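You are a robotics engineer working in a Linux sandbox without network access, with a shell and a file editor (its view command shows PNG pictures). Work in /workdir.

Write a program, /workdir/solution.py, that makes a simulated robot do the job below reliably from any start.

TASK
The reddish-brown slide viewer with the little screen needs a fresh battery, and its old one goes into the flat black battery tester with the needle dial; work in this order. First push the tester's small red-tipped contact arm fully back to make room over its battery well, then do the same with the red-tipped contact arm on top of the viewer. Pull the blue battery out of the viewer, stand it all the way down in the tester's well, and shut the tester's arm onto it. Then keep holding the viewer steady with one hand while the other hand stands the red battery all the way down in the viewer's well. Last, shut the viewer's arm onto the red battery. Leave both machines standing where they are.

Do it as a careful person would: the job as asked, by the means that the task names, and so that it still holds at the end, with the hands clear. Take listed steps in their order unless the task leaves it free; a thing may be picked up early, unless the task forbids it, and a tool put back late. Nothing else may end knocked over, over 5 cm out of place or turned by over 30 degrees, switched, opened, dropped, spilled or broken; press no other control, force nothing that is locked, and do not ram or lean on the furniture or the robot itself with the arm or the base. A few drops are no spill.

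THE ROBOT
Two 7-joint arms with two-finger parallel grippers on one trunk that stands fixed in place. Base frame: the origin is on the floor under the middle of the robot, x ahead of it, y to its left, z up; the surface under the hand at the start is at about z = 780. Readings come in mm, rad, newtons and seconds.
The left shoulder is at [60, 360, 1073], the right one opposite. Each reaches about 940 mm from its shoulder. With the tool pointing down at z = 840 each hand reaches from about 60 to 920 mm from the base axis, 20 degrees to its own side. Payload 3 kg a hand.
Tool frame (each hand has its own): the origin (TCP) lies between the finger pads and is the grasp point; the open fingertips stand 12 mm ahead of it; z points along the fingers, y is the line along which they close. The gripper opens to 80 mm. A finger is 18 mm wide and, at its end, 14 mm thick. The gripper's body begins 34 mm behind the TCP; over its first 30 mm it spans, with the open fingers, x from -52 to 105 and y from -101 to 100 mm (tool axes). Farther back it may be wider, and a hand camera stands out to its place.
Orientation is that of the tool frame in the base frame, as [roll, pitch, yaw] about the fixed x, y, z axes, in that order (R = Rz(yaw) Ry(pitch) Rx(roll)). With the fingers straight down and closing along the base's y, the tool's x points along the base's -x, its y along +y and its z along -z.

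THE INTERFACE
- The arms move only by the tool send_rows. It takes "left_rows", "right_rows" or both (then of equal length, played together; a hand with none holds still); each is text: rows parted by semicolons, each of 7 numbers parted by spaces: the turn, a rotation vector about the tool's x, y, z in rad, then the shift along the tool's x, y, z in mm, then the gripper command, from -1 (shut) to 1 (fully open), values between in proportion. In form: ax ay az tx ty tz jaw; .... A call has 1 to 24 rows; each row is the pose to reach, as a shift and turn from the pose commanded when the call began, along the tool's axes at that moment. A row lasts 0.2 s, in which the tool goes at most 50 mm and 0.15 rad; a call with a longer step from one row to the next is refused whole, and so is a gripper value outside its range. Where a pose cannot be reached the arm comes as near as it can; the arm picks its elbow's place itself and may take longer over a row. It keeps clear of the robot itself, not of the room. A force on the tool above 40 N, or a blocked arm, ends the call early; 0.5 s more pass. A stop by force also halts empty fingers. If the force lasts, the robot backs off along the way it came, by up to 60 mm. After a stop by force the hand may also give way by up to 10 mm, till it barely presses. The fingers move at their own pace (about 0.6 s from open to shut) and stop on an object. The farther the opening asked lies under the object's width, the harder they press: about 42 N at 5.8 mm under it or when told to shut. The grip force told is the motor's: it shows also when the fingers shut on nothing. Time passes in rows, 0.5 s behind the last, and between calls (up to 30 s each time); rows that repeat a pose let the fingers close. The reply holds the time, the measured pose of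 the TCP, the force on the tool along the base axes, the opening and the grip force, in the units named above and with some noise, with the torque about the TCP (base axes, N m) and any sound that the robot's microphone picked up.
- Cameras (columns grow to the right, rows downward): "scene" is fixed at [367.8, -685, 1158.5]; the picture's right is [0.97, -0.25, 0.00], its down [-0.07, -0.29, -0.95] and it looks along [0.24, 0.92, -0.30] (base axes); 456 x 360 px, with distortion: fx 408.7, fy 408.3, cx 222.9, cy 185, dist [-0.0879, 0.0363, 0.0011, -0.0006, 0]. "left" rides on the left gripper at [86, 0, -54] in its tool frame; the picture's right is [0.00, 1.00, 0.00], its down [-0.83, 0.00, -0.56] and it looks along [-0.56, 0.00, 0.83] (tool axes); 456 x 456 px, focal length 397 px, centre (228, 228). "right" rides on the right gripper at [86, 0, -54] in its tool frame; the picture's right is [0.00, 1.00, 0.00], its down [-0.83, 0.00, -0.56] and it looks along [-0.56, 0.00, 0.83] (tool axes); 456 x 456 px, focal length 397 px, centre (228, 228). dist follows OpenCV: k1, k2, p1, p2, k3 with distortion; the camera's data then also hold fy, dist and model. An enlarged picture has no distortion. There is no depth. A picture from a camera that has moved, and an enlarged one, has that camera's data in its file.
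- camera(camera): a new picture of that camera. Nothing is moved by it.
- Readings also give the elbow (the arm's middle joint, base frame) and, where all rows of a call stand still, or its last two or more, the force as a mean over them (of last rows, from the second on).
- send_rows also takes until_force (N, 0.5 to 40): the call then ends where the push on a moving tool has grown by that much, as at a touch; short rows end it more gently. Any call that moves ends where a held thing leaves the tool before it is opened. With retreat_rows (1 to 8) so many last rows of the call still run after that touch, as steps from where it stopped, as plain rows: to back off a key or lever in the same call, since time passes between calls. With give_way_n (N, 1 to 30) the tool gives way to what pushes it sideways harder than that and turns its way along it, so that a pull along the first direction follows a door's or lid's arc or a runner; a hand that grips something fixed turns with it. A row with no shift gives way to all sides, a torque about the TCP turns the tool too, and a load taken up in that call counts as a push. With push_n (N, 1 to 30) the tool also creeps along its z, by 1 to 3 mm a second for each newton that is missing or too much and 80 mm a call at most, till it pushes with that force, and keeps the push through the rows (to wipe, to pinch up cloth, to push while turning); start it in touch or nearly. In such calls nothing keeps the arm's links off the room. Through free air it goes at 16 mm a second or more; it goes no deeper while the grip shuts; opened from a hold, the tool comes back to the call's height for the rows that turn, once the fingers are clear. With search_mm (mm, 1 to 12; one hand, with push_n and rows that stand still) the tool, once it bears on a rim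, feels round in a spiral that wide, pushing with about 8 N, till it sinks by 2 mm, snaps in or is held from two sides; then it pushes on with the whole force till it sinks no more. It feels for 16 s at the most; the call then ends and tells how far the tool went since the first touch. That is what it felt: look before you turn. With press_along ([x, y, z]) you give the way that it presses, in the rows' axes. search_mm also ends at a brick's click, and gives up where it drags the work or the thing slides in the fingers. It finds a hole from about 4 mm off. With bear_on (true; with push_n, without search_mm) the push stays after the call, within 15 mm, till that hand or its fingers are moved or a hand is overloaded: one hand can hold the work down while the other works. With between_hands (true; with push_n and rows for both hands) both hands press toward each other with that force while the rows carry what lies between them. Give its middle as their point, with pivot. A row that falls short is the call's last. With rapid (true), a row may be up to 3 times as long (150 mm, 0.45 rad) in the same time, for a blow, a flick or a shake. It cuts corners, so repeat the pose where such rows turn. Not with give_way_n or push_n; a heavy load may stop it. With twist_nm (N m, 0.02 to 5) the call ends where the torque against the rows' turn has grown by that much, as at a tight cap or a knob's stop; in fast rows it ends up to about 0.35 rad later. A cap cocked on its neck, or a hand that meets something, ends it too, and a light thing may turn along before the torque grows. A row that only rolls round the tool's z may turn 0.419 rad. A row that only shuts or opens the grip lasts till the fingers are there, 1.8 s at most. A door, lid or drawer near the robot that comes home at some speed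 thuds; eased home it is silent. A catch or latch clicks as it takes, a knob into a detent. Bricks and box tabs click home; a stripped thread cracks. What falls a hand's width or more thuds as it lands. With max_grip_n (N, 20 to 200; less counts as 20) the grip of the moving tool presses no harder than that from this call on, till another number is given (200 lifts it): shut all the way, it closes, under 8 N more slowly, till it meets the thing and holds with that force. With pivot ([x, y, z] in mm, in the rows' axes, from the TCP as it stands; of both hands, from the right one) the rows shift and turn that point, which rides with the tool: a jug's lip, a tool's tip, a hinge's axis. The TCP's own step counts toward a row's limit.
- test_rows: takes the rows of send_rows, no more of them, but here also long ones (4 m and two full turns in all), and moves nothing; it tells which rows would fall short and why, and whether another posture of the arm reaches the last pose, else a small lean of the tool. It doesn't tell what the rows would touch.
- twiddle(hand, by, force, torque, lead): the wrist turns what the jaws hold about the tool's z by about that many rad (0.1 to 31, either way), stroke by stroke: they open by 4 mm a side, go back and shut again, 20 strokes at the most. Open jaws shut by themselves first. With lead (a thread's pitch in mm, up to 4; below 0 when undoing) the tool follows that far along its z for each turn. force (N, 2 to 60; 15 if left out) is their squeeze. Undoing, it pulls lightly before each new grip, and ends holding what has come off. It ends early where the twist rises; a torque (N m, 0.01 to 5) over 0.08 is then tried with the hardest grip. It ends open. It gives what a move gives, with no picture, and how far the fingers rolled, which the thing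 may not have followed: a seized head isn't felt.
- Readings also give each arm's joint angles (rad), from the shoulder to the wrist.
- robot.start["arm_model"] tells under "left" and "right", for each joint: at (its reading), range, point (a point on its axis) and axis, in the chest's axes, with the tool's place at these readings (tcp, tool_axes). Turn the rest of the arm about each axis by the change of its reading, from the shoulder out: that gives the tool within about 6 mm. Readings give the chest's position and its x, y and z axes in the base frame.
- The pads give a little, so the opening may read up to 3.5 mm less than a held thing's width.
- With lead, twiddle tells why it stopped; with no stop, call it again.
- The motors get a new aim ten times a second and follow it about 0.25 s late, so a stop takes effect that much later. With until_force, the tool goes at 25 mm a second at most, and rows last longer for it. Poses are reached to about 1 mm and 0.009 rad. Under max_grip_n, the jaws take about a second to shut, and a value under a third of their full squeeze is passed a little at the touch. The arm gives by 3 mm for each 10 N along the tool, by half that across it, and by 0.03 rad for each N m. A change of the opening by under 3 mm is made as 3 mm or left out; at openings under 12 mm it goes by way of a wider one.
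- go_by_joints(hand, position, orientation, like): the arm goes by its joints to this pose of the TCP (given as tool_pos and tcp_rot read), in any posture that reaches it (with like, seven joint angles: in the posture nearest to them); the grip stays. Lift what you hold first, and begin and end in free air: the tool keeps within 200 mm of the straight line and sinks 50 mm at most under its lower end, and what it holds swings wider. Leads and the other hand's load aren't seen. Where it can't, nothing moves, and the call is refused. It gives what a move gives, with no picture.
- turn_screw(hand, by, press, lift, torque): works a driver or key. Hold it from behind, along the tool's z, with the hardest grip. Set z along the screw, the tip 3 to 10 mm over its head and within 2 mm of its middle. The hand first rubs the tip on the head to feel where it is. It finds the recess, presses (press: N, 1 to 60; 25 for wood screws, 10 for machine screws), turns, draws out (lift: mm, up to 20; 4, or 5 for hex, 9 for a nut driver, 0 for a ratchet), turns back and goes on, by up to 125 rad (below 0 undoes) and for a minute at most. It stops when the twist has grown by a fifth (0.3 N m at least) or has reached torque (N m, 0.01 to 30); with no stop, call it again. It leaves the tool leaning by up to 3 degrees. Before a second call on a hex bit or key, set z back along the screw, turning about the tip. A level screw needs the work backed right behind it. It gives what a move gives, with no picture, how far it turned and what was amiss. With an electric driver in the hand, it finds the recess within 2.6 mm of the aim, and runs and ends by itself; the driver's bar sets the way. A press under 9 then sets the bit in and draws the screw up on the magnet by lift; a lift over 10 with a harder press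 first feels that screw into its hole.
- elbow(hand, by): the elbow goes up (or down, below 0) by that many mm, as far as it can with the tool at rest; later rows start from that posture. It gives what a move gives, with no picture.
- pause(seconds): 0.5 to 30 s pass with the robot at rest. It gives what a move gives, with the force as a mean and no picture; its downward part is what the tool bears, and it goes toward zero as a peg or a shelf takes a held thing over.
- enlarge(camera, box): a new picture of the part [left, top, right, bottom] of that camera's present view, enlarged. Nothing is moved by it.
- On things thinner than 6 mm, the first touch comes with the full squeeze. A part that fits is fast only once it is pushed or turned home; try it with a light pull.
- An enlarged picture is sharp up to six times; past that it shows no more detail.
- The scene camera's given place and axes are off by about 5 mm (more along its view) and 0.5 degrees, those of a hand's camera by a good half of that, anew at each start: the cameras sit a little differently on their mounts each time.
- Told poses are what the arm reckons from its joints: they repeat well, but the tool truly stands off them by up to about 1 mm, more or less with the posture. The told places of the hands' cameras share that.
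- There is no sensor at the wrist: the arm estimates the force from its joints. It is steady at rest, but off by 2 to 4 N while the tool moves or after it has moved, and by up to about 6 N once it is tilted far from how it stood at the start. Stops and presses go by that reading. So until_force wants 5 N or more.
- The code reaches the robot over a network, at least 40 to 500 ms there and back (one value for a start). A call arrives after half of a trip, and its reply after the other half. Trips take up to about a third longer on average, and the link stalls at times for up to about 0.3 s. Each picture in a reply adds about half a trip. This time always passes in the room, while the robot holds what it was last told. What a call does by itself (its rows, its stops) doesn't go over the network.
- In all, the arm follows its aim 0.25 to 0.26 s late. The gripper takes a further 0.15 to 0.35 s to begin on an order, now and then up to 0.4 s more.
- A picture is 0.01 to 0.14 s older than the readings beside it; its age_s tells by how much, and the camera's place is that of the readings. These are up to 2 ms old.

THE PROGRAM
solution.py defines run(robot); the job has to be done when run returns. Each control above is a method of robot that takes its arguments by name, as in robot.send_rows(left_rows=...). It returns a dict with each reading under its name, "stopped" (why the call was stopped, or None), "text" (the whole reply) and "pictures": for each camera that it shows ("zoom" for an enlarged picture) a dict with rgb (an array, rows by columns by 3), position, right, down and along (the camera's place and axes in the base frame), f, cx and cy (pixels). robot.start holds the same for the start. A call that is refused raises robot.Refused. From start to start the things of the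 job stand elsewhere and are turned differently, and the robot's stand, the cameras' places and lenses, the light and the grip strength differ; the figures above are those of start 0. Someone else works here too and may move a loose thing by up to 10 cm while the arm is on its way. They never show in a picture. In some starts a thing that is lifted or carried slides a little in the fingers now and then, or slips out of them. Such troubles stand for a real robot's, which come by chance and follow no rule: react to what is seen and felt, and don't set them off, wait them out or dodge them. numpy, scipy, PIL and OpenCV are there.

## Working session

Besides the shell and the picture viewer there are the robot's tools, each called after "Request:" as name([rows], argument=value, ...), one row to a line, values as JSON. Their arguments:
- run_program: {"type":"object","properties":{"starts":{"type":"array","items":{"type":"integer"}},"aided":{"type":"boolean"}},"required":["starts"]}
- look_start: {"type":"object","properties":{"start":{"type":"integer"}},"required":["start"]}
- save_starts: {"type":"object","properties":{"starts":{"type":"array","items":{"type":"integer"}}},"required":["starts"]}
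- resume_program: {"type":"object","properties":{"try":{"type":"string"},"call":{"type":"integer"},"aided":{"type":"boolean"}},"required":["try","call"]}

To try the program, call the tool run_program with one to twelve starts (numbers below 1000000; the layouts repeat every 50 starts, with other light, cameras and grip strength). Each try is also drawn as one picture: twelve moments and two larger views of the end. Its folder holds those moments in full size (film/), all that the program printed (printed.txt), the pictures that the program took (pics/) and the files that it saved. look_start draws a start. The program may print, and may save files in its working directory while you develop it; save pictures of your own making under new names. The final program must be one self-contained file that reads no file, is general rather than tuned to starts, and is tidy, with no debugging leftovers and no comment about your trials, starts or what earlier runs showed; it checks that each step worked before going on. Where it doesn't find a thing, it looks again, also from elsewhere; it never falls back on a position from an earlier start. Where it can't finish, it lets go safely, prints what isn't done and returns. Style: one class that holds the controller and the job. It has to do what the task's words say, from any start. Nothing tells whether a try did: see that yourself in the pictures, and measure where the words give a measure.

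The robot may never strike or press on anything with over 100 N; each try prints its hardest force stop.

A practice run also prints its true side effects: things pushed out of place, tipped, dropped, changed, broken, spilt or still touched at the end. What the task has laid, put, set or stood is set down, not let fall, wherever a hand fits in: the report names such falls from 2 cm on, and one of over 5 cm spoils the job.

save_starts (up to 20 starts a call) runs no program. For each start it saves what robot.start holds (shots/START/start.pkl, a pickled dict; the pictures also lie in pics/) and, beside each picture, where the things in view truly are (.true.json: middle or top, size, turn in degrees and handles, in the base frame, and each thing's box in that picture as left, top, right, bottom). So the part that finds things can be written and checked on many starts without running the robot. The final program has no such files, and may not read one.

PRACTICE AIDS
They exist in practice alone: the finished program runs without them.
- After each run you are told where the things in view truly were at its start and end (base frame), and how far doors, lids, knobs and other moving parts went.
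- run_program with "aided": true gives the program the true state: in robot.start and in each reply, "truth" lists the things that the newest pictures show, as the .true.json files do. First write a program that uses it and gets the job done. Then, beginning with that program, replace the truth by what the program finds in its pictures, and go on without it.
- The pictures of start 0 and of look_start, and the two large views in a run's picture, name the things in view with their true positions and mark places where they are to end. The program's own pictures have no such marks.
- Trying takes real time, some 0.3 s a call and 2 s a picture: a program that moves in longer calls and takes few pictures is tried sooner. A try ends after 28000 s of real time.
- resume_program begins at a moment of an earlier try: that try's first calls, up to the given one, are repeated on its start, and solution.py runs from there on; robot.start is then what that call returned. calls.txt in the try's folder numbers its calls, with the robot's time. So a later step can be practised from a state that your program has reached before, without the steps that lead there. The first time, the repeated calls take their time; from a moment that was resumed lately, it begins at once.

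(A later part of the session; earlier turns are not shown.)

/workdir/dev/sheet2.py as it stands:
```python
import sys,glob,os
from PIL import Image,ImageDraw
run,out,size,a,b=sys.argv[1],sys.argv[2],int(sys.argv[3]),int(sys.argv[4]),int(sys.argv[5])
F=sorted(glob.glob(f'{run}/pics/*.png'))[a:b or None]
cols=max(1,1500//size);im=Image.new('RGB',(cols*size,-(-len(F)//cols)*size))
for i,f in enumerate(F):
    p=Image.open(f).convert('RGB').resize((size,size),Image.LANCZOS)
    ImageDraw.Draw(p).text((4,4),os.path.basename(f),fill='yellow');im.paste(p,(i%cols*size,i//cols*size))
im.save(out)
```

View /tmp/s248.png

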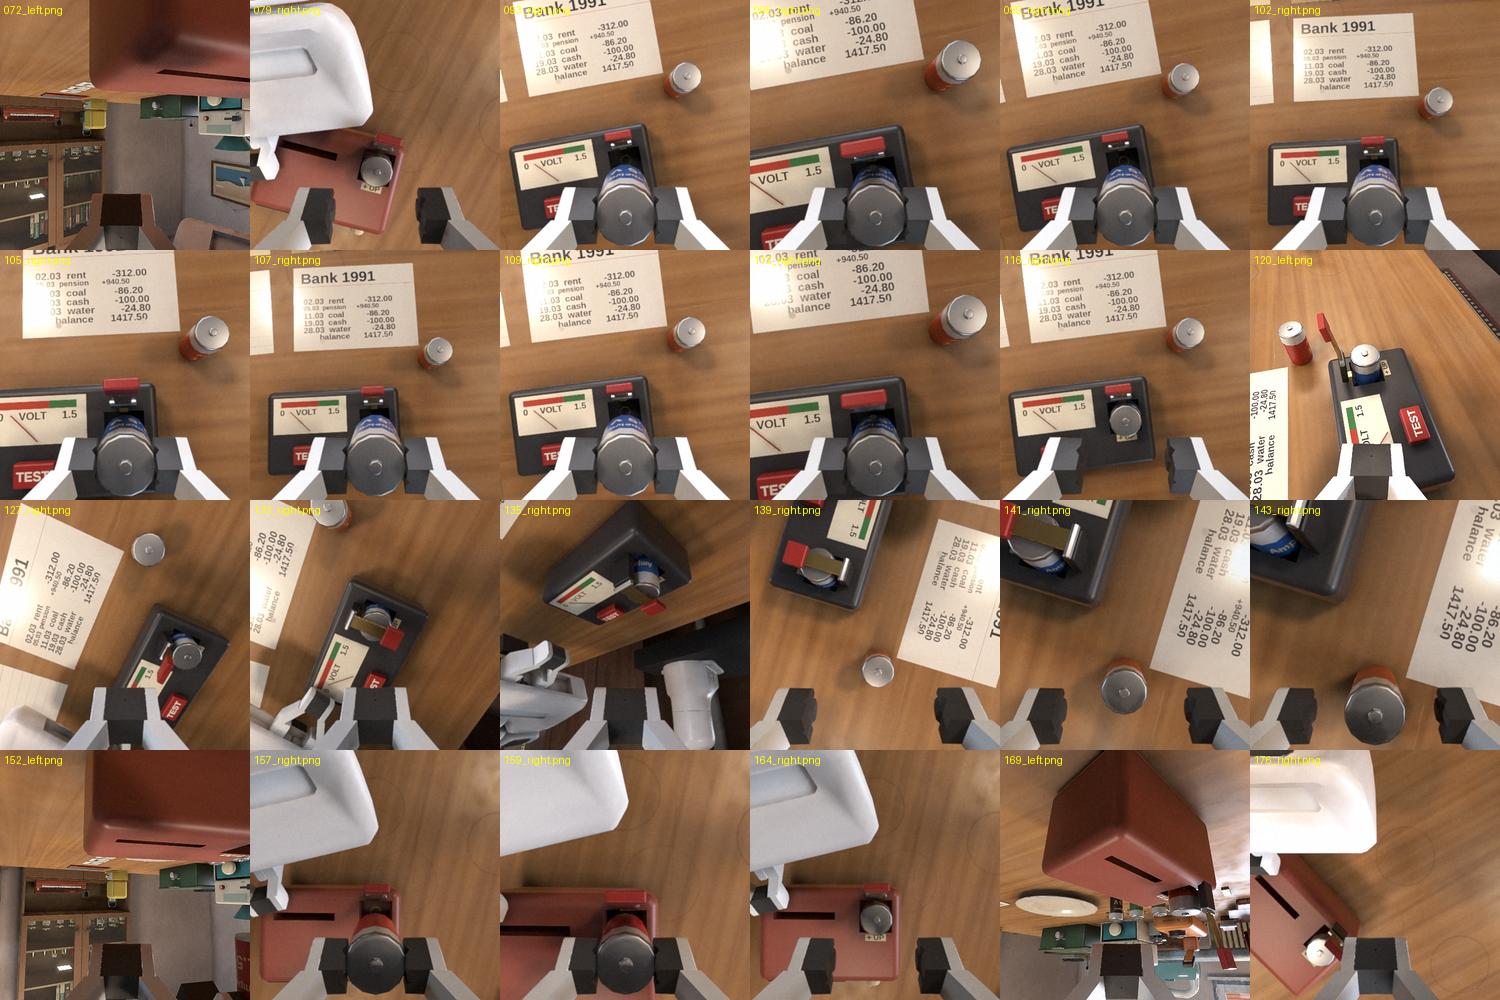

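View /tmp/s247.png

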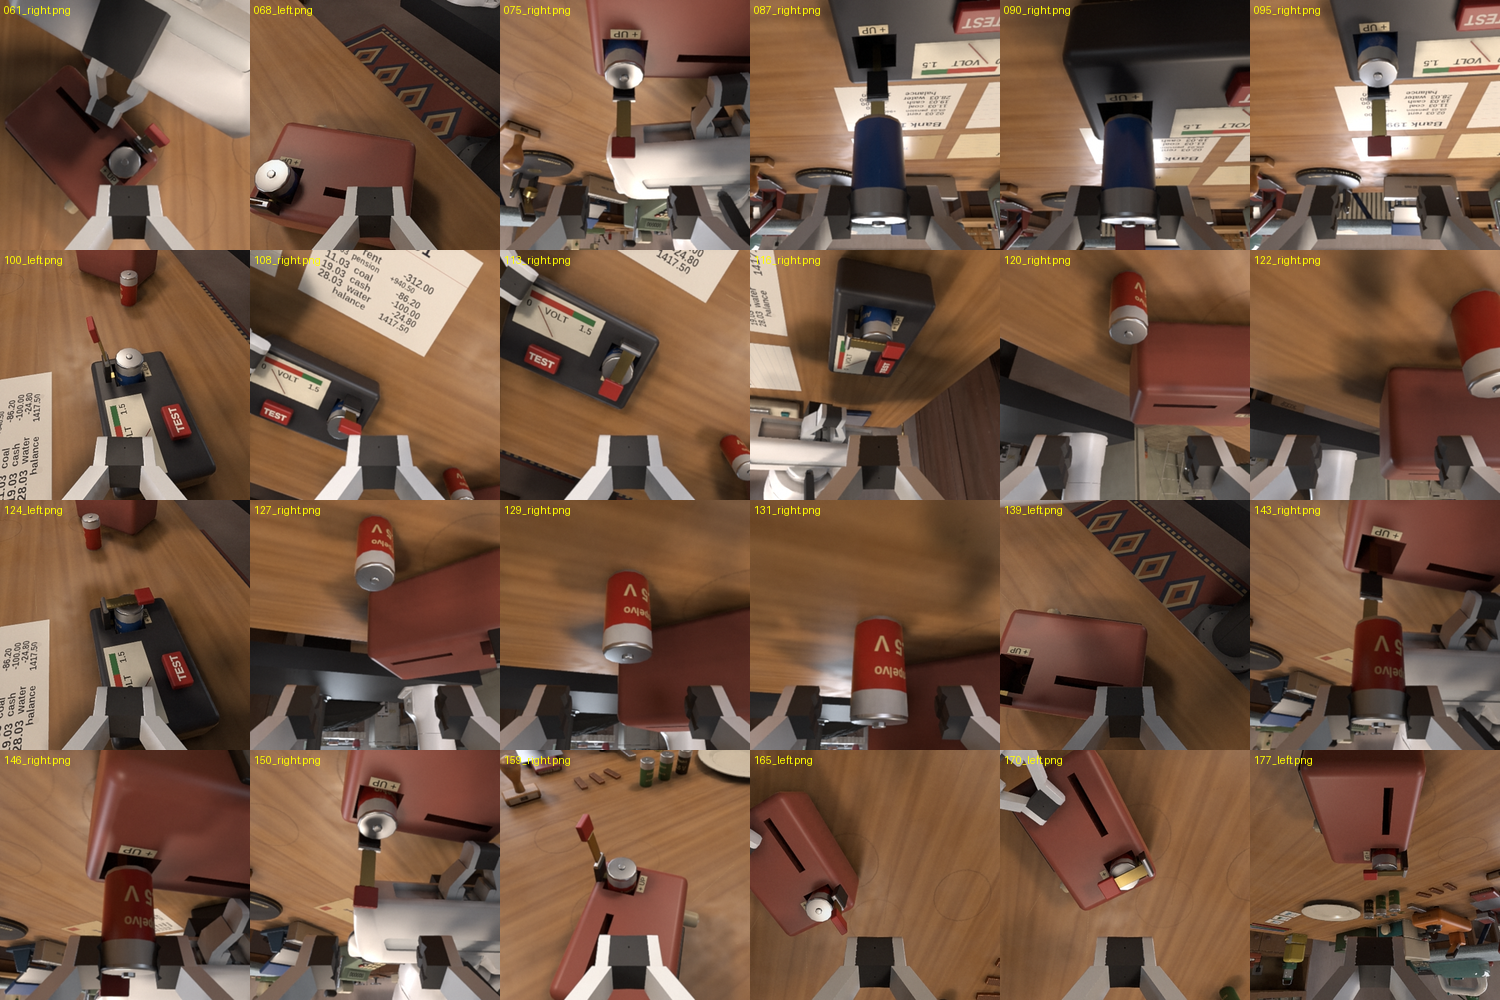

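Request:
run_program(starts=[300,301,302,303,304,305,306,307,308,309,310,311])

```text
start 300: the program ran to its end; ended at 305 s after 166 calls; force stops 0; side effects: none; picture: runs/033_start300/film.png
truly, at the start (base frame, mm): tester contact arm middle [627.0, 90.0, 846.0], turned to -0.0 degrees (shut 0.0, open 100.0); viewer contact arm middle [630.0, -76.0, 877.0], turned to 1.8 degrees (shut 0.0, open 100.0); battery middle [637.0, -78.0, 850.0], turned 69.0 degrees; tester well top [635.0, 90.0, 795.0], turned -90.0 degrees; slide viewer middle [636.0, -34.0, 827.0], turned -111.0 degrees; battery middle [545.0, -213.0, 805.0], turned -114.0 degrees; viewer battery well top [637.0, -78.0, 825.0], turned -111.0 degrees; test key middle [610.0, 152.0, 824.0], slid to -0.0 (shut 0.0, open 4.0); battery tester middle [630.0, 130.0, 812.0], turned -90.0 degrees; old statement middle [772.0, 110.0, 780.0], turned -92.0 degrees; book plate middle [772.0, 285.0, 780.0], turned -88.0 degrees; tare key middle [752.0, 436.0, 805.0], slid to -0.0 (shut 0.0, open 4.0); rechargeable battery middle [850.0, -390.0, 805.0], turned -71.0 degrees; rechargeable battery middle [850.0, -435.0, 805.0], turned -180.0 degrees; seed envelope middle [900.0, 110.0, 780.0], turned -89.0 degrees
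truly, at the end (base frame, mm): tester contact arm middle [632.0, 89.0, 847.0], turned to 1.6 degrees (shut 0.0, open 100.0); viewer contact arm middle [631.0, -76.0, 877.0], turned to 1.6 degrees (shut 0.0, open 100.0); battery middle [639.0, 89.0, 820.0], turned 96.0 degrees; tester well top [639.0, 89.0, 795.0], turned -88.0 degrees; slide viewer middle [637.0, -34.0, 827.0], turned -111.0 degrees; battery middle [637.0, -79.0, 850.0], turned 49.0 degrees; viewer battery well top [638.0, -79.0, 825.0], turned -111.0 degrees
truly, parts that move: tester contact arm turns from 0 (shut) to 100 (open) degrees: -0 at the start, -0 to 100 on the way, 1.6 at the end; viewer contact arm turns from 0 (shut) to 100 (open) degrees: 1.8 at the start, 1.2 to 100 on the way, 1.6 at the end; test key slides from 0 (shut) to 4 (open) mm: -0 at the start, -0 to -0 on the way, -0 at the end; tare key slides from 0 (shut) to 4 (open) mm: -0 at the start, -0 to -0 on the way, -0 at the end; viewer switch turns from 0 (shut) to 60 (open) degrees: 0 at the start, 0 to 0 on the way, 0 at the end

start 301: the program ran to its end; ended at 267 s after 155 calls; force stops 0; side effects: none; picture: runs/033_start301/film.png
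truly, at the start (base frame, mm): tester contact arm middle [577.0, 140.0, 846.0], turned to -0.0 degrees (shut 0.0, open 100.0); viewer contact arm middle [437.0, -305.0, 877.0], turned to 1.8 degrees (shut 0.0, open 100.0); battery middle [440.0, -312.0, 850.0], turned 25.0 degrees; tester well top [585.0, 140.0, 795.0], turned -90.0 degrees; slide viewer middle [470.0, -279.0, 827.0], turned -155.0 degrees; battery middle [530.0, -10.0, 805.0], turned 102.0 degrees; viewer battery well top [440.0, -312.0, 825.0], turned -155.0 degrees; test key middle [560.0, 202.0, 824.0], slid to -0.0 (shut 0.0, open 4.0); battery tester middle [580.0, 180.0, 812.0], turned -90.0 degrees; old statement middle [722.0, 160.0, 780.0], turned -92.0 degrees; book plate middle [722.0, 335.0, 780.0], turned -88.0 degrees; battery middle [800.0, -430.0, 805.0], turned -157.0 degrees; rechargeable battery middle [800.0, -385.0, 805.0], turned -180.0 degrees; seed envelope middle [850.0, 160.0, 780.0], turned -89.0 degrees; coin saucer middle [770.0, -560.0, 789.0], turned 90.0 degrees; rechargeable battery middle [800.0, -340.0, 805.0], turned -71.0 degrees
truly, at the end (base frame, mm): tester contact arm middle [580.0, 141.0, 847.0], turned to 1.6 degrees (shut 0.0, open 100.0); viewer contact arm middle [437.0, -306.0, 877.0], turned to 1.4 degrees (shut 0.0, open 100.0); battery middle [588.0, 141.0, 820.0], turned 91.0 degrees; tester well top [587.0, 141.0, 795.0], turned -89.0 degrees; slide viewer middle [469.0, -279.0, 827.0], turned -154.0 degrees; battery middle [440.0, -313.0, 850.0], turned -61.0 degrees; viewer battery well top [440.0, -313.0, 825.0], turned -154.0 degrees; viewer switch middle [412.0, -250.0, 816.0], turned to 0.0 degrees (shut 0.0, open 60.0); stamp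 pad middle [550.0, 550.0, 787.0], turned 90.0 degrees; test key middle [561.0, 202.0, 824.0], slid to -0.0 (shut 0.0, open 4.0); battery tester middle [581.0, 181.0, 812.0], turned -89.0 degrees
truly, parts that move: tester contact arm turns from 0 (shut) to 100 (open) degrees: -0 at the start, -0 to 100 on the way, 1.6 at the end; viewer contact arm turns from 0 (shut) to 100 (open) degrees: 1.8 at the start, 1.2 to 100 on the way, 1.4 at the end; test key slides from 0 (shut) to 4 (open) mm: -0 at the start, -0 to -0 on the way, -0 at the end; sorting table left drawer slides from 0 (shut) to 288 (open) mm: 0 at the start, 0 to 0 on the way, 0 at the end; viewer switch turns from 0 (shut) to 60 (open) degrees: 0 at the start, 0 to 0 on the way, 0 at the end; tare key slides from 0 (shut) to 4 (open) mm: -0 at the start, -0 to -0 on the way, -0 at the end; sorting table middle drawer slides from 0 (shut) to 288 (open) mm: 0 at the start, 0 to 0 on the way, 0 at the end

start 302: the program ran to its end; ended at 359 s after 202 calls; force stops 0; side effects: none; picture: runs/033_start302/film.png
truly, at the start (base frame, mm): tester contact arm middle [577.0, 90.0, 846.0], turned to -0.0 degrees (shut 0.0, open 100.0); viewer contact arm middle [647.0, -357.0, 877.0], turned to 1.8 degrees (shut 0.0, open 100.0); battery middle [654.0, -360.0, 850.0], turned 64.0 degrees; tester well top [585.0, 90.0, 795.0], turned -90.0 degrees; slide viewer middle [656.0, -316.0, 827.0], turned -116.0 degrees; battery middle [682.0, -108.0, 805.0], turned 170.0 degrees; viewer battery well top [654.0, -360.0, 825.0], turned -116.0 degrees; stamp pad middle [550.0, 500.0, 787.0], turned 90.0 degrees; viewer switch middle [592.0, -329.0, 816.0], turned to 0.0 degrees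 (shut 0.0, open 60.0); tare key middle [702.0, 436.0, 805.0], slid to -0.0 (shut 0.0, open 4.0); rechargeable battery middle [800.0, -390.0, 805.0], turned -71.0 degrees; rechargeable battery middle [800.0, -435.0, 805.0], turned -180.0 degrees; letter scale middle [770.0, 480.0, 794.0], turned -95.0 degrees
truly, at the end (base frame, mm): tester contact arm middle [617.0, 106.0, 873.0], turned to 100.0 degrees (shut 0.0, open 100.0); viewer contact arm middle [678.0, -371.0, 903.0], turned to 100.0 degrees (shut 0.0, open 100.0); battery middle [632.0, -15.0, 793.0], turned -170.0 degrees; tester well top [591.0, 102.0, 795.0], turned -82.0 degrees; slide viewer middle [656.0, -315.0, 827.0], turned -115.0 degrees; battery middle [682.0, -108.0, 805.0], turned 170.0 degrees; viewer battery well top [654.0, -359.0, 825.0], turned -115.0 degrees; stamp pad middle [550.0, 500.0, 787.0], turned 90.0 degrees; viewer switch middle [593.0, -328.0, 816.0], turned to 0.0 degrees (shut 0.0, open 60.0); tare key middle [702.0, 436.0, 805.0], slid to -0.0 (shut 0.0, open 4.0); test key middle [558.0, 160.0, 824.0], slid to -0.0 (shut 0.0, open 4.0)
truly, parts that move: tester contact arm turns from 0 (shut) to 100 (open) degrees: -0 at the start, -0 to 100 on the way, 100 at the end; viewer contact arm turns from 0 (shut) to 100 (open) degrees: 1.8 at the start, 1.8 to 100 on the way, 100 at the end; viewer switch turns from 0 (shut) to 60 (open) degrees: 0 at the start, 0 to 0 on the way, 0 at the end; tare key slides from 0 (shut) to 4 (open) mm: -0 at the start, -0 to -0 on the way, -0 at the end; test key slides from 0 (shut) to 4 (open) mm: -0 at the start, -0 to -0 on the way, -0 at the end; desk stapler lever turns from 0 (shut) to 36 (open) degrees: -0 at the start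, -0 to -0 on the way, -0 at the end; coin counter switch slides from 0 (shut) to 25 (open) mm: 0 at the start, 0 to 0 on the way, 0 at the end; coin counter zero key slides from 0 (shut) to 4 (open) mm: -0 at the start, -0 to -0 on the way, -0 at the end
Stopped: the blue battery would not go into the tester. Not done: move the blue battery into the tester; shut the tester's contact arm; stand the red battery in the viewer; shut the viewer's contact arm.

start 303: the program ran to its end; ended at 296 s after 149 calls; force stops 0; side effects: none; picture: runs/033_start303/film.png
truly, at the start (base frame, mm): tester contact arm middle [577.0, 140.0, 846.0], turned to -0.0 degrees (shut 0.0, open 100.0); viewer contact arm middle [621.0, -169.0, 877.0], turned to 1.8 degrees (shut 0.0, open 100.0); battery middle [621.0, -176.0, 850.0], turned 0.0 degrees; tester well top [585.0, 140.0, 795.0], turned -90.0 degrees; slide viewer middle [662.0, -159.0, 827.0], turned 180.0 degrees; battery middle [626.0, -23.0, 805.0], turned 22.0 degrees; viewer battery well top [621.0, -176.0, 825.0], turned 180.0 degrees; test key middle [560.0, 202.0, 824.0], slid to -0.0 (shut 0.0, open 4.0); battery tester middle [580.0, 180.0, 812.0], turned -90.0 degrees; viewer switch middle [623.0, -108.0, 816.0], turned to 0.0 degrees (shut 0.0, open 60.0); old statement middle [722.0, 160.0, 780.0], turned -92.0 degrees; book plate middle [722.0, 335.0, 780.0], turned -88.0 degrees; sorting table left drawer middle [611.0, 307.0, 683.0], slid to 0.0 (shut 0.0, open 288.0); tare key middle [702.0, 486.0, 805.0], slid to -0.0 (shut 0.0, open 4.0); seed envelope middle [850.0, 160.0, 780.0], turned -89.0 degrees; rechargeable battery middle [800.0, -340.0, 805.0], turned -71.0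 degrees
truly, at the end (base frame, mm): tester contact arm middle [579.0, 141.0, 847.0], turned to 1.6 degrees (shut 0.0, open 100.0); viewer contact arm middle [622.0, -170.0, 877.0], turned to 1.4 degrees (shut 0.0, open 100.0); battery middle [587.0, 142.0, 820.0], turned 89.0 degrees; tester well top [587.0, 141.0, 795.0], turned -89.0 degrees; slide viewer middle [663.0, -160.0, 827.0], turned 180.0 degrees; battery middle [622.0, -176.0, 850.0], turned 58.0 degrees; stamp pad middle [550.0, 550.0, 787.0], turned 90.0 degrees; battery tester middle [581.0, 181.0, 812.0], turned -89.0 degrees
truly, parts that move: tester contact arm turns from 0 (shut) to 100 (open) degrees: -0 at the start, -0 to 100 on the way, 1.6 at the end; viewer contact arm turns from 0 (shut) to 100 (open) degrees: 1.8 at the start, 1.2 to 100 on the way, 1.4 at the end; test key slides from 0 (shut) to 4 (open) mm: -0 at the start, -0 to -0 on the way, -0 at the end; viewer switch turns from 0 (shut) to 60 (open) degrees: 0 at the start, 0 to 0 on the way, 0 at the end; sorting table left drawer slides from 0 (shut) to 288 (open) mm: 0 at the start, 0 to 0 on the way, 0 at the end; tare key slides from 0 (shut) to 4 (open) mm: -0 at the start, -0 to -0 on the way, -0 at the end; seal press lever turns from 0 (shut) to 36 (open) degrees: -0 at the start, -0 to -0 on the way, -0 at the end

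start 304: the program ran to its end; ended at 222 s after 132 calls; force stops 0; side effects: none; picture: runs/033_start304/film.png
truly, at the start (base frame, mm): tester contact arm middle [577.0, 140.0, 846.0], turned to -0.0 degrees (shut 0.0, open 100.0); viewer contact arm middle [653.0, -28.0, 877.0], turned to 1.8 degrees (shut 0.0, open 100.0); battery middle [646.0, -24.0, 850.0], turned -118.0 degrees; tester well top [585.0, 140.0, 795.0], turned -90.0 degrees; slide viewer middle [643.0, -69.0, 827.0], turned 62.0 degrees; battery middle [514.0, 14.0, 805.0], turned -174.0 degrees; viewer battery well top [646.0, -25.0, 825.0], turned 62.0 degrees; test key middle [560.0, 202.0, 824.0], slid to -0.0 (shut 0.0, open 4.0); battery tester middle [580.0, 180.0, 812.0], turned -90.0 degrees; book plate middle [722.0, 335.0, 780.0], turned -88.0 degrees; tare key middle [702.0, 486.0, 805.0], slid to -0.0 (shut 0.0, open 4.0); old statement middle [722.0, 160.0, 780.0], turned -92.0 degrees; stamp pad middle [550.0, 550.0, 787.0], turned 90.0 degrees; viewer switch middle [706.0, -58.0, 816.0], turned to 0.0 degrees (shut 0.0, open 60.0); record card middle [850.0, 335.0, 780.0], turned -90.0 degrees; letter scale middle [770.0, 530.0, 794.0], turned -95.0 degrees
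truly, at the end (base frame, mm): tester contact arm middle [580.0, 140.0, 847.0], turned to 1.4 degrees (shut 0.0, open 100.0); viewer contact arm middle [653.0, -28.0, 877.0], turned to 1.7 degrees (shut 0.0, open 100.0); battery middle [587.0, 140.0, 820.0], turned 90.0 degrees; tester well top [587.0, 140.0, 795.0], turned -89.0 degrees; slide viewer middle [643.0, -69.0, 827.0], turned 62.0 degrees; battery middle [646.0, -24.0, 850.0], turned -162.0 degrees; viewer battery well top [646.0, -25.0, 825.0], turned 62.0 degrees; test key middle [561.0, 202.0, 824.0], slid to -0.0 (shut 0.0, open 4.0); battery tester middle [581.0, 180.0, 812.0], turned -89.0 degrees
truly, parts that move: tester contact arm turns from 0 (shut) to 100 (open) degrees: -0 at the start, -0 to 100 on the way, 1.4 at the end; viewer contact arm turns from 0 (shut) to 100 (open) degrees: 1.8 at the start, 1.3 to 100 on the way, 1.7 at the end; test key slides from 0 (shut) to 4 (open) mm: -0 at the start, -0 to -0 on the way, -0 at the end; tare key slides from 0 (shut) to 4 (open) mm: -0 at the start, -0 to -0 on the way, -0 at the end; viewer switch turns from 0 (shut) to 60 (open) degrees: 0 at the start, 0 to 0 on the way, 0 at the end

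start 305: the program ran to its end; ended at 293 s after 160 calls; force stops 0; side effects: none; picture: runs/033_start305/film.png
truly, at the start (base frame, mm): tester contact arm middle [577.0, 140.0, 846.0], turned to -0.0 degrees (shut 0.0, open 100.0); viewer contact arm middle [636.0, -277.0, 877.0], turned to 1.8 degrees (shut 0.0, open 100.0); battery middle [633.0, -284.0, 850.0], turned -28.0 degrees; tester well top [585.0, 140.0, 795.0], turned -90.0 degrees; slide viewer middle [677.0, -288.0, 827.0], turned 152.0 degrees; battery middle [487.0, -114.0, 805.0], turned 86.0 degrees; viewer battery well top [633.0, -284.0, 825.0], turned 152.0 degrees; test key middle [560.0, 202.0, 824.0], slid to -0.0 (shut 0.0, open 4.0); battery tester middle [580.0, 180.0, 812.0], turned -90.0 degrees; viewer switch middle [667.0, -224.0, 816.0], turned to 0.0 degrees (shut 0.0, open 60.0); old statement middle [722.0, 160.0, 780.0], turned -92.0 degrees
truly, at the end (base frame, mm): tester contact arm middle [579.0, 141.0, 847.0], turned to 1.4 degrees (shut 0.0, open 100.0); viewer contact arm middle [637.0, -278.0, 877.0], turned to 1.7 degrees (shut 0.0, open 100.0); battery middle [587.0, 140.0, 820.0], turned 75.0 degrees; tester well top [586.0, 141.0, 795.0], turned -89.0 degrees; slide viewer middle [677.0, -288.0, 827.0], turned 152.0 degrees; battery middle [633.0, -284.0, 850.0], turned -135.0 degrees; viewer battery well top [633.0, -284.0, 825.0], turned 152.0 degrees; stamp pad middle [550.0, 550.0, 787.0], turned 90.0 degrees; test key middle [561.0, 202.0, 824.0], slid to -0.0 (shut 0.0, open 4.0); battery tester middle [581.0, 181.0, 812.0], turned -89.0 degrees
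truly, parts that move: tester contact arm turns from 0 (shut) to 100 (open) degrees: -0 at the start, -0 to 100 on the way, 1.4 at the end; viewer contact arm turns from 0 (shut) to 100 (open) degrees: 1.8 at the start, 1.2 to 100 on the way, 1.7 at the end; test key slides from 0 (shut) to 4 (open) mm: -0 at the start, -0 to -0 on the way, -0 at the end; viewer switch turns from 0 (shut) to 60 (open) degrees: 0 at the start, 0 to 0 on the way, 0 at the end; sorting table left drawer slides from 0 (shut) to 288 (open) mm: 0 at the start, 0 to 0 on the way, 0 at the end; tare key slides from 0 (shut) to 4 (open) mm: -0 at the start, -0 to -0 on the way, -0 at the end; sorting table middle drawer slides from 0 (shut) to 288 (open) mm: 0 at the start, 0 to 0 on the way, 0 at the end; number wheel turns from 0 (shut) to 270 (open) degrees: 0 at the start, 0 to 0 on the way, 0 at the end

start 306: the program ran to its end; ended at 224 s after 127 calls; force stops 0; side effects: none; picture: runs/033_start306/film.png
truly, at the start (base frame, mm): tester contact arm middle [577.0, 140.0, 846.0], turned to -0.0 degrees (shut 0.0, open 100.0); viewer contact arm middle [528.0, -332.0, 877.0], turned to 1.8 degrees (shut 0.0, open 100.0); battery middle [534.0, -336.0, 850.0], turned 56.0 degrees; tester well top [585.0, 140.0, 795.0], turned -90.0 degrees; slide viewer middle [542.0, -293.0, 827.0], turned -124.0 degrees; battery middle [462.0, 219.0, 805.0], turned -92.0 degrees; viewer battery well top [534.0, -336.0, 825.0], turned -124.0 degrees; viewer switch middle [478.0, -297.0, 816.0], turned to 0.0 degrees (shut 0.0, open 60.0); test key middle [560.0, 202.0, 824.0], slid to -0.0 (shut 0.0, open 4.0); battery tester middle [580.0, 180.0, 812.0], turned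 -90.0 degrees; rechargeable battery middle [800.0, -340.0, 805.0], turned -71.0 degrees; rechargeable battery middle [800.0, -385.0, 805.0], turned -180.0 degrees; battery middle [800.0, -430.0, 805.0], turned -157.0 degrees; sorting table middle drawer middle [611.0, -200.0, 683.0], slid to 0.0 (shut 0.0, open 288.0)
truly, at the end (base frame, mm): tester contact arm middle [579.0, 140.0, 847.0], turned to 1.4 degrees (shut 0.0, open 100.0); viewer contact arm middle [530.0, -330.0, 877.0], turned to 1.4 degrees (shut 0.0, open 100.0); battery middle [586.0, 140.0, 820.0], turned 90.0 degrees; tester well top [587.0, 141.0, 795.0], turned -89.0 degrees; slide viewer middle [544.0, -290.0, 827.0], turned -124.0 degrees; battery middle [536.0, -334.0, 850.0], turned -1.0 degrees; viewer battery well top [536.0, -334.0, 825.0], turned -124.0 degrees; viewer switch middle [480.0, -294.0, 816.0], turned to 0.0 degrees (shut 0.0, open 60.0); stamp pad middle [550.0, 550.0, 787.0], turned 90.0 degrees; test key middle [561.0, 202.0, 824.0], slid to -0.0 (shut 0.0, open 4.0); tare key middle [702.0, 486.0, 805.0], slid to -0.0 (shut 0.0, open 4.0); battery tester middle [581.0, 181.0, 812.0], turned -89.0 degrees
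truly, parts that move: tester contact arm turns from 0 (shut) to 100 (open) degrees: -0 at the start, -0 to 100 on the way, 1.4 at the end; viewer contact arm turns from 0 (shut) to 100 (open) degrees: 1.8 at the start, 1.1 to 100 on the way, 1.4 at the end; viewer switch turns from 0 (shut) to 60 (open) degrees: 0 at the start, 0 to 0 on the way, 0 at the end; test key slides from 0 (shut) to 4 (open) mm: -0 at the start, -0 to -0 on the way, -0 at the end; sorting table middle drawer slides from 0 (shut) to 288 (open) mm: 0 at the start, 0 to 0 on the way, 0 at the end; sorting table left drawer slides from 0 (shut) to 288 (open) mm: 0 at the start, 0 to 0 on the way, 0 at the end; tare key slides from 0 (shut) to 4 (open) mm: -0 at the start, -0 to -0 on the way, -0 at the end

start 307: the program ran to its end; ended at 253 s after 126 calls; force stops 0; side effects: none; picture: runs/033_start307/film.png
truly, at the start (base frame, mm): tester contact arm middle [677.0, 240.0, 846.0], turned to -0.0 degrees (shut 0.0, open 100.0); viewer contact arm middle [685.0, -143.0, 877.0], turned to 1.8 degrees (shut 0.0, open 100.0); battery middle [691.0, -148.0, 850.0], turned 50.0 degrees; tester well top [685.0, 240.0, 795.0], turned -90.0 degrees; slide viewer middle [703.0, -105.0, 827.0], turned -130.0 degrees; battery middle [722.0, 143.0, 805.0], turned -52.0 degrees; viewer battery well top [691.0, -148.0, 825.0], turned -130.0 degrees; test key middle [660.0, 302.0, 824.0], slid to -0.0 (shut 0.0, open 4.0); viewer switch middle [639.0, -102.0, 816.0], turned to 0.0 degrees (shut 0.0, open 60.0); battery tester middle [680.0, 280.0, 812.0], turned -90.0 degrees; old statement middle [822.0, 260.0, 780.0], turned -92.0 degrees; rechargeable battery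 middle [900.0, -240.0, 805.0], turned -71.0 degrees; rechargeable battery middle [900.0, -285.0, 805.0], turned -180.0 degrees; battery middle [900.0, -330.0, 805.0], turned -157.0 degrees
truly, at the end (base frame, mm): tester contact arm middle [680.0, 240.0, 847.0], turned to 1.4 degrees (shut 0.0, open 100.0); viewer contact arm middle [689.0, -139.0, 877.0], turned to 1.4 degrees (shut 0.0, open 100.0); battery middle [688.0, 240.0, 820.0], turned 134.0 degrees; tester well top [688.0, 240.0, 795.0], turned -89.0 degrees; slide viewer middle [707.0, -100.0, 827.0], turned -128.0 degrees; battery middle [696.0, -143.0, 850.0], turned -151.0 degrees; viewer battery well top [695.0, -143.0, 825.0], turned -128.0 degrees; test key middle [661.0, 302.0, 824.0], slid to -0.0 (shut 0.0, open 4.0); stamp pad middle [650.0, 650.0, 787.0], turned 90.0 degrees
truly, parts that move: tester contact arm turns from 0 (shut) to 100 (open) degrees: -0 at the start, -0 to 100 on the way, 1.4 at the end; viewer contact arm turns from 0 (shut) to 100 (open) degrees: 1.8 at the start, 1.2 to 100 on the way, 1.4 at the end; test key slides from 0 (shut) to 4 (open) mm: -0 at the start, -0 to -0 on the way, -0 at the end; viewer switch turns from 0 (shut) to 60 (open) degrees: 0 at the start, 0 to 0 on the way, 0 at the end; tare key slides from 0 (shut) to 4 (open) mm: -0 at the start, -0 to -0 on the way, -0 at the end

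start 308: the program ran to its end; ended at 273 s after 128 calls; force stops 0; side effects: none; picture: runs/033_start308/film.png
truly, at the start (base frame, mm): tester contact arm middle [577.0, 190.0, 846.0], turned to -0.0 degrees (shut 0.0, open 100.0); viewer contact arm middle [665.0, -14.0, 877.0], turned to 1.8 degrees (shut 0.0, open 100.0); battery middle [669.0, -20.0, 850.0], turned 27.0 degrees; tester well top [585.0, 190.0, 795.0], turned -90.0 degrees; slide viewer middle [698.0, 14.0, 827.0], turned -153.0 degrees; battery middle [442.0, 263.0, 805.0], turned -177.0 degrees; viewer battery well top [669.0, -20.0, 825.0], turned -153.0 degrees; test key middle [560.0, 252.0, 824.0], slid to -0.0 (shut 0.0, open 4.0); battery tester middle [580.0, 230.0, 812.0], turned -90.0 degrees; viewer switch middle [640.0, 42.0, 816.0], turned to 0.0 degrees (shut 0.0, open 60.0); old statement middle [722.0, 210.0, 780.0], turned -92.0 degrees; rechargeable battery middle [800.0, -290.0, 805.0], turned -71.0 degrees; book plate middle [722.0, 385.0, 780.0], turned -88.0 degrees; rechargeable battery middle [800.0, -335.0, 805.0], turned -180.0 degrees; rubber stamp middle [875.0, -70.0, 819.0], turned -90.0 degrees
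truly, at the end (base frame, mm): tester contact arm middle [577.0, 191.0, 847.0], turned to 1.4 degrees (shut 0.0, open 100.0); viewer contact arm middle [666.0, -14.0, 877.0], turned to 1.5 degrees (shut 0.0, open 100.0); battery middle [585.0, 191.0, 820.0], turned 86.0 degrees; tester well top [585.0, 191.0, 795.0], turned -90.0 degrees; slide viewer middle [698.0, 14.0, 827.0], turned -153.0 degrees; battery middle [670.0, -19.0, 850.0], turned -42.0 degrees; viewer battery well top [669.0, -20.0, 825.0], turned -153.0 degrees; stamp pad middle [550.0, 600.0, 787.0], turned 90.0 degrees; battery tester middle [580.0, 231.0, 812.0], turned -90.0 degrees
truly, parts that move: tester contact arm turns from 0 (shut) to 100 (open) degrees: -0 at the start, -0 to 100 on the way, 1.4 at the end; viewer contact arm turns from 0 (shut) to 100 (open) degrees: 1.8 at the start, 1.1 to 100 on the way, 1.5 at the end; test key slides from 0 (shut) to 4 (open) mm: -0 at the start, -0 to -0 on the way, -0 at the end; viewer switch turns from 0 (shut) to 60 (open) degrees: 0 at the start, 0 to 0 on the way, 0 at the end; tare key slides from 0 (shut) to 4 (open) mm: -0 at the start, -0 to -0 on the way, -0 at the end; repeat switch slides from 0 (shut) to 30 (open) mm: 0 at the start, 0 to 0 on the way, 0 at the end; seal press lever turns from 0 (shut) to 36 (open) degrees: -0 at the start, -0 to -0 on the way, -0 at the end; sorting table left drawer slides from 0 (shut) to 288 (open) mm: 0 at the start, 0 to 0 on the way, 0 at the end

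start 309: the program ran to its end; ended at 249 s after 133 calls; force stops 0; side effects: none; picture: runs/033_start309/film.png
truly, at the start (base frame, mm): tester contact arm middle [577.0, 90.0, 846.0], turned to -0.0 degrees (shut 0.0, open 100.0); viewer contact arm middle [541.0, -110.0, 877.0], turned to 1.8 degrees (shut 0.0, open 100.0); battery middle [533.0, -110.0, 850.0], turned -90.0 degrees; tester well top [585.0, 90.0, 795.0], turned -90.0 degrees; slide viewer middle [551.0, -151.0, 827.0], turned 90.0 degrees; battery middle [442.0, 93.0, 805.0], turned 129.0 degrees; test key middle [560.0, 152.0, 824.0], slid to -0.0 (shut 0.0, open 4.0); battery tester middle [580.0, 130.0, 812.0], turned -90.0 degrees; book plate middle [722.0, 285.0, 780.0], turned -88.0 degrees; tare key middle [702.0, 436.0, 805.0], slid to -0.0 (shut 0.0, open 4.0); viewer switch middle [602.0, -112.0, 816.0], turned to 0.0 degrees (shut 0.0, open 60.0); stamp pad middle [550.0, 500.0, 787.0], turned 90.0 degrees; old statement middle [722.0, 110.0, 780.0], turned -92.0 degrees; rechargeable battery middle [800.0, -390.0, 805.0], turned -71.0 degrees; sorting table left drawer middle [611.0, 257.0, 683.0], slid to 0.0 (shut 0.0, open 288.0); letter scale middle [770.0, 480.0, 794.0], turned -95.0 degrees
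truly, at the end (base frame, mm): tester contact arm middle [578.0, 91.0, 847.0], turned to 1.5 degrees (shut 0.0, open 100.0); viewer contact arm middle [540.0, -111.0, 877.0], turned to 1.4 degrees (shut 0.0, open 100.0); battery middle [585.0, 91.0, 820.0], turned 78.0 degrees; tester well top [585.0, 91.0, 795.0], turned -90.0 degrees; slide viewer middle [550.0, -152.0, 827.0], turned 90.0 degrees; battery middle [533.0, -111.0, 850.0], turned 139.0 degrees; viewer battery well top [533.0, -111.0, 825.0], turned 90.0 degrees; stamp pad middle [550.0, 500.0, 787.0], turned 90.0 degrees; tare key middle [702.0, 436.0, 805.0], slid to -0.0 (shut 0.0, open 4.0); test key middle [560.0, 153.0, 824.0], slid to -0.0 (shut 0.0, open 4.0)
truly, parts that move: tester contact arm turns from 0 (shut) to 100 (open) degrees: -0 at the start, -0 to 100 on the way, 1.5 at the end; viewer contact arm turns from 0 (shut) to 100 (open) degrees: 1.8 at the start, 1.2 to 100 on the way, 1.4 at the end; test key slides from 0 (shut) to 4 (open) mm: -0 at the start, -0 to -0 on the way, -0 at the end; tare key slides from 0 (shut) to 4 (open) mm: -0 at the start, -0 to -0 on the way, -0 at the end; viewer switch turns from 0 (shut) to 60 (open) degrees: 0 at the start, 0 to 0 on the way, 0 at the end; sorting table left drawer slides from 0 (shut) to 288 (open) mm: 0 at the start, 0 to 0 on the way, 0 at the end

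start 310: the program ran to its end; ended at 230 s after 123 calls; force stops 0; side effects: none; picture: runs/033_start310/film.png
truly, at the start (base frame, mm): tester contact arm middle [577.0, 140.0, 846.0], turned to -0.0 degrees (shut 0.0, open 100.0); viewer contact arm middle [424.0, -199.0, 877.0], turned to 1.8 degrees (shut 0.0, open 100.0); battery middle [417.0, -203.0, 850.0], turned -58.0 degrees; tester well top [585.0, 140.0, 795.0], turned -90.0 degrees; slide viewer middle [454.0, -229.0, 827.0], turned 122.0 degrees; battery middle [462.0, 255.0, 805.0], turned 9.0 degrees; viewer battery well top [417.0, -203.0, 825.0], turned 122.0 degrees; test key middle [560.0, 202.0, 824.0], slid to -0.0 (shut 0.0, open 4.0); battery tester middle [580.0, 180.0, 812.0], turned -90.0 degrees; old statement middle [722.0, 160.0, 780.0], turned -92.0 degrees; viewer switch middle [477.0, -168.0, 816.0], turned to 0.0 degrees (shut 0.0, open 60.0); book plate middle [722.0, 335.0, 780.0], turned -88.0 degrees; seed envelope middle [850.0, 160.0, 780.0], turned -89.0 degrees; record card middle [850.0, 335.0, 780.0], turned -90.0 degrees; letter scale middle [770.0, 530.0, 794.0], turned -95.0 degrees
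truly, at the end (base frame, mm): tester contact arm middle [577.0, 145.0, 847.0], turned to 1.4 degrees (shut 0.0, open 100.0); viewer contact arm middle [422.0, -200.0, 877.0], turned to 1.6 degrees (shut 0.0, open 100.0); battery middle [584.0, 144.0, 820.0], turned 61.0 degrees; tester well top [584.0, 145.0, 795.0], turned -92.0 degrees; slide viewer middle [453.0, -229.0, 827.0], turned 123.0 degrees; battery middle [416.0, -205.0, 850.0], turned 69.0 degrees; viewer battery well top [416.0, -204.0, 825.0], turned 123.0 degrees; test key middle [561.0, 208.0, 824.0], slid to -0.0 (shut 0.0, open 4.0); viewer switch middle [475.0, -168.0, 816.0], turned to 0.0 degrees (shut 0.0, open 60.0); battery tester middle [580.0, 185.0, 812.0], turned -92.0 degrees
truly, parts that move: tester contact arm turns from 0 (shut) to 100 (open) degrees: -0 at the start, -0 to 100 on the way, 1.4 at the end; viewer contact arm turns from 0 (shut) to 100 (open) degrees: 1.8 at the start, 1.1 to 100 on the way, 1.6 at the end; test key slides from 0 (shut) to 4 (open) mm: -0 at the start, -0 to -0 on the way, -0 at the end; viewer switch turns from 0 (shut) to 60 (open) degrees: 0 at the start, 0 to 0 on the way, 0 at the end; tare key slides from 0 (shut) to 4 (open) mm: -0 at the start, -0 to -0 on the way, -0 at the end; sorting table middle drawer slides from 0 (shut) to 288 (open) mm: 0 at the start, 0 to 0 on the way, 0 at the end

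start 311: the program ran to its end; ended at 230 s after 127 calls; force stops 0; side effects: none; picture: runs/033_start311/film.png
truly, at the start (base frame, mm): tester contact arm middle [627.0, 90.0, 846.0], turned to -0.0 degrees (shut 0.0, open 100.0); viewer contact arm middle [459.0, -102.0, 877.0], turned to 1.8 degrees (shut 0.0, open 100.0); battery middle [458.0, -110.0, 850.0], turned -11.0 degrees; tester well top [635.0, 90.0, 795.0], turned -90.0 degrees; slide viewer middle [502.0, -101.0, 827.0], turned 169.0 degrees; battery middle [544.0, 107.0, 805.0], turned 34.0 degrees; viewer battery well top [458.0, -110.0, 825.0], turned 169.0 degrees; test key middle [610.0, 152.0, 824.0], slid to -0.0 (shut 0.0, open 4.0); battery tester middle [630.0, 130.0, 812.0], turned -90.0 degrees; old statement middle [772.0, 110.0, 780.0], turned -92.0 degrees; book plate middle [772.0, 285.0, 780.0], turned -88.0 degrees; tare key middle [752.0, 436.0, 805.0], slid to -0.0 (shut 0.0, open 4.0); stamp pad middle [600.0, 500.0, 787.0], turned 90.0 degrees
truly, at the end (base frame, mm): tester contact arm middle [630.0, 91.0, 847.0], turned to 1.4 degrees (shut 0.0, open 100.0); viewer contact arm middle [459.0, -103.0, 877.0], turned to 1.4 degrees (shut 0.0, open 100.0); battery middle [637.0, 91.0, 820.0], turned 92.0 degrees; tester well top [637.0, 91.0, 795.0], turned -89.0 degrees; slide viewer middle [501.0, -101.0, 827.0], turned 169.0 degrees; battery middle [457.0, -111.0, 850.0], turned 72.0 degrees; viewer battery well top [458.0, -110.0, 825.0], turned 169.0 degrees; stamp pad middle [600.0, 500.0, 787.0], turned 90.0 degrees
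truly, parts that move: tester contact arm turns from 0 (shut) to 100 (open) degrees: -0 at the start, -0 to 100 on the way, 1.4 at the end; viewer contact arm turns from 0 (shut) to 100 (open) degrees: 1.8 at the start, 1.1 to 100 on the way, 1.4 at the end; test key slides from 0 (shut) to 4 (open) mm: -0 at the start, -0 to -0 on the way, -0 at the end; tare key slides from 0 (shut) to 4 (open) mm: -0 at the start, -0 to -0 on the way, -0 at the end; viewer switch turns from 0 (shut) to 60 (open) degrees: 0 at the start, 0 to 0 on the way, 0 at the end; sorting table middle drawer slides from 0 (shut) to 288 (open) mm: 0 at the start, 0 to 0 on the way, 0 at the end
```

```bash
cd /workdir && for d in runs/033_start*; do echo -n "${d##*start}: "; awk '{c=$4; printf "%s", (c=="camera"?"C":(c=="send_rows"?"r":(c=="go_by_joints"?"g":"?")))}' $d/calls.txt; echo; done; ls runs/033_start302/pics/*.png | wc -l; python3 dev/sheet2.py runs/033_start302 /tmp/a.png 250 19 49;  python3 dev/sheet2.py runs/033_start302 /tmp/b.png 250 49 0
```

```text
300: CCgCCCgCgCgCggCgCgCgggCgCgCgCrgCrrrrgCrrrCrgggCrrrgCrrrCrgggCrrrrgggCrrrrrrCgggggCrrrrgCrrrrrgggggCrCrrCrCrrrCrggCrrrgCrrrCrggCrgggCrCrCrrggggCrrrCrCrrrCrggCrrrCrggCg
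301: CCgCCggCgCgCgggCgCgCgCrgCrrrrgCrrrCrgCrrrggggCrrrCrggggCgCrrrrgCrrrrrggCrCrrrCggCrrrrggCrrrCrgCrgCrCrCrrrCrggggCrCrCrrgggggCrrrCrCrrrCrrggggCrrrgCrrrCrggCg
302: CCgCgCCggCgCgCgggCgCgCgCrgCrrrrgCrrrCrgggCrrrgCrrrCrgCrrrrgggCrrrrrgggCCrgCrCrCrCCgCgCgCgCrCrCrCCgCgCgCgCrCrCrCCgCgCgCgCrCrCrCCgCgCgCgCrCrCrCCgCgCgCgCrCrCrCCgCgCgCgCrCrCrCCgCgCgCggCrCrCrCCgCgCgCgCrCrCrg
303: CCCCgCggCgCgCgggCgCgCgCrgCrrrrgCrrrCrggCrrrggCrrrCrggggggCrrrrgCrrrrrgggCrCrrrCggCrrrrgCrrrCrggCrgCrCrCCrggCrCrCrrgrgCrrrCrCrrrCrrgCrrrggggCrrrCrgCgg
304: CCCCggCgCgCgggCgCgCgCrgCrrrrgCrrrCrgggCrrrggCrrrCrgCrrrrggCrrrrrgggCrCrrrCrgggCrrrgggCrrrCrgCrggggCrCrCrrggggCrrrCrCrrrCrgCrrrCrggCg
305: CCCCggCgCgCgggCgCgCgCrgCrrrrgCrrrCrggCrrrgggCrrrCrgggggCrrrrggCrrrrrgggCrCrrrCrggCrrrggCrrrCrgCrgggCrCrCrCgCrCrCrCgCrCrCrrggggCrrrCrCrrrCrgggCrrrrggCrrrCrgCggg
306: CCCggCgCgCgggCgCgCgCrgCrrrrgCrrrCrggggCrrrgCrrrCrggCrrrrggCrrrrrggCrCrrrCggCrrrrggCrrrCrgCrggCrCrCrrggCrrrgCrCrrrCrgCrrrCrggCgg
307: CCCggCgCgCgggCgCgCgCrgCrrrrgCrrrCrggggCrrrgCrrrCrgCrrrrgggCrrrrrgggCrCrrrCgggCrrrrggCrrrCrrgCrCrCrrgggCrrrCrCrrrCrggCrrrCrgCgg
308: CCCggCgCgCgggCgCgCgCrgCrrrrgCrrrCrggggCrrrgCrrrCrgCrrrrggCrrrrrgggCrCrrrCgggCrrrrggCrrrCrgCrgCrCrCrrggggCrrrCrCrrrCrggCrrrCrgCgg
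309: CCgCgCCggCgCgCgggCgCgCgCrgCrrrrgCrrrCrggCrrrggCrrrCrgCrrrrggCrrrrrggCrCrrrCrggggCrrrgCrrrCrgCrgggggCrCrCrrgggCrrrgCrCrrrCrgCrrrCrggCg
310: CCCCgCgCggCgCgCgggCgCgCgCrgCrrrrgCrrrCrggCrrrggCrrrCrgCrrrrrggCrCrrrCrggggCrrrgCrrrCrgCrgggCrCrCrrggCrrrCrCrrrCrgCrrrCrgCgg
311: CCCggCgCgCgggCgCgCgCrgCrrrrgCrrrCrggCrrrggCrrrCrgggggCrrrrgCrrrrrgggCrCrrrCggCrrrrgCrrrCrggCrgCrCrCrrggCrrrgCrCrrrCrgCrrrCrggCg
92
```

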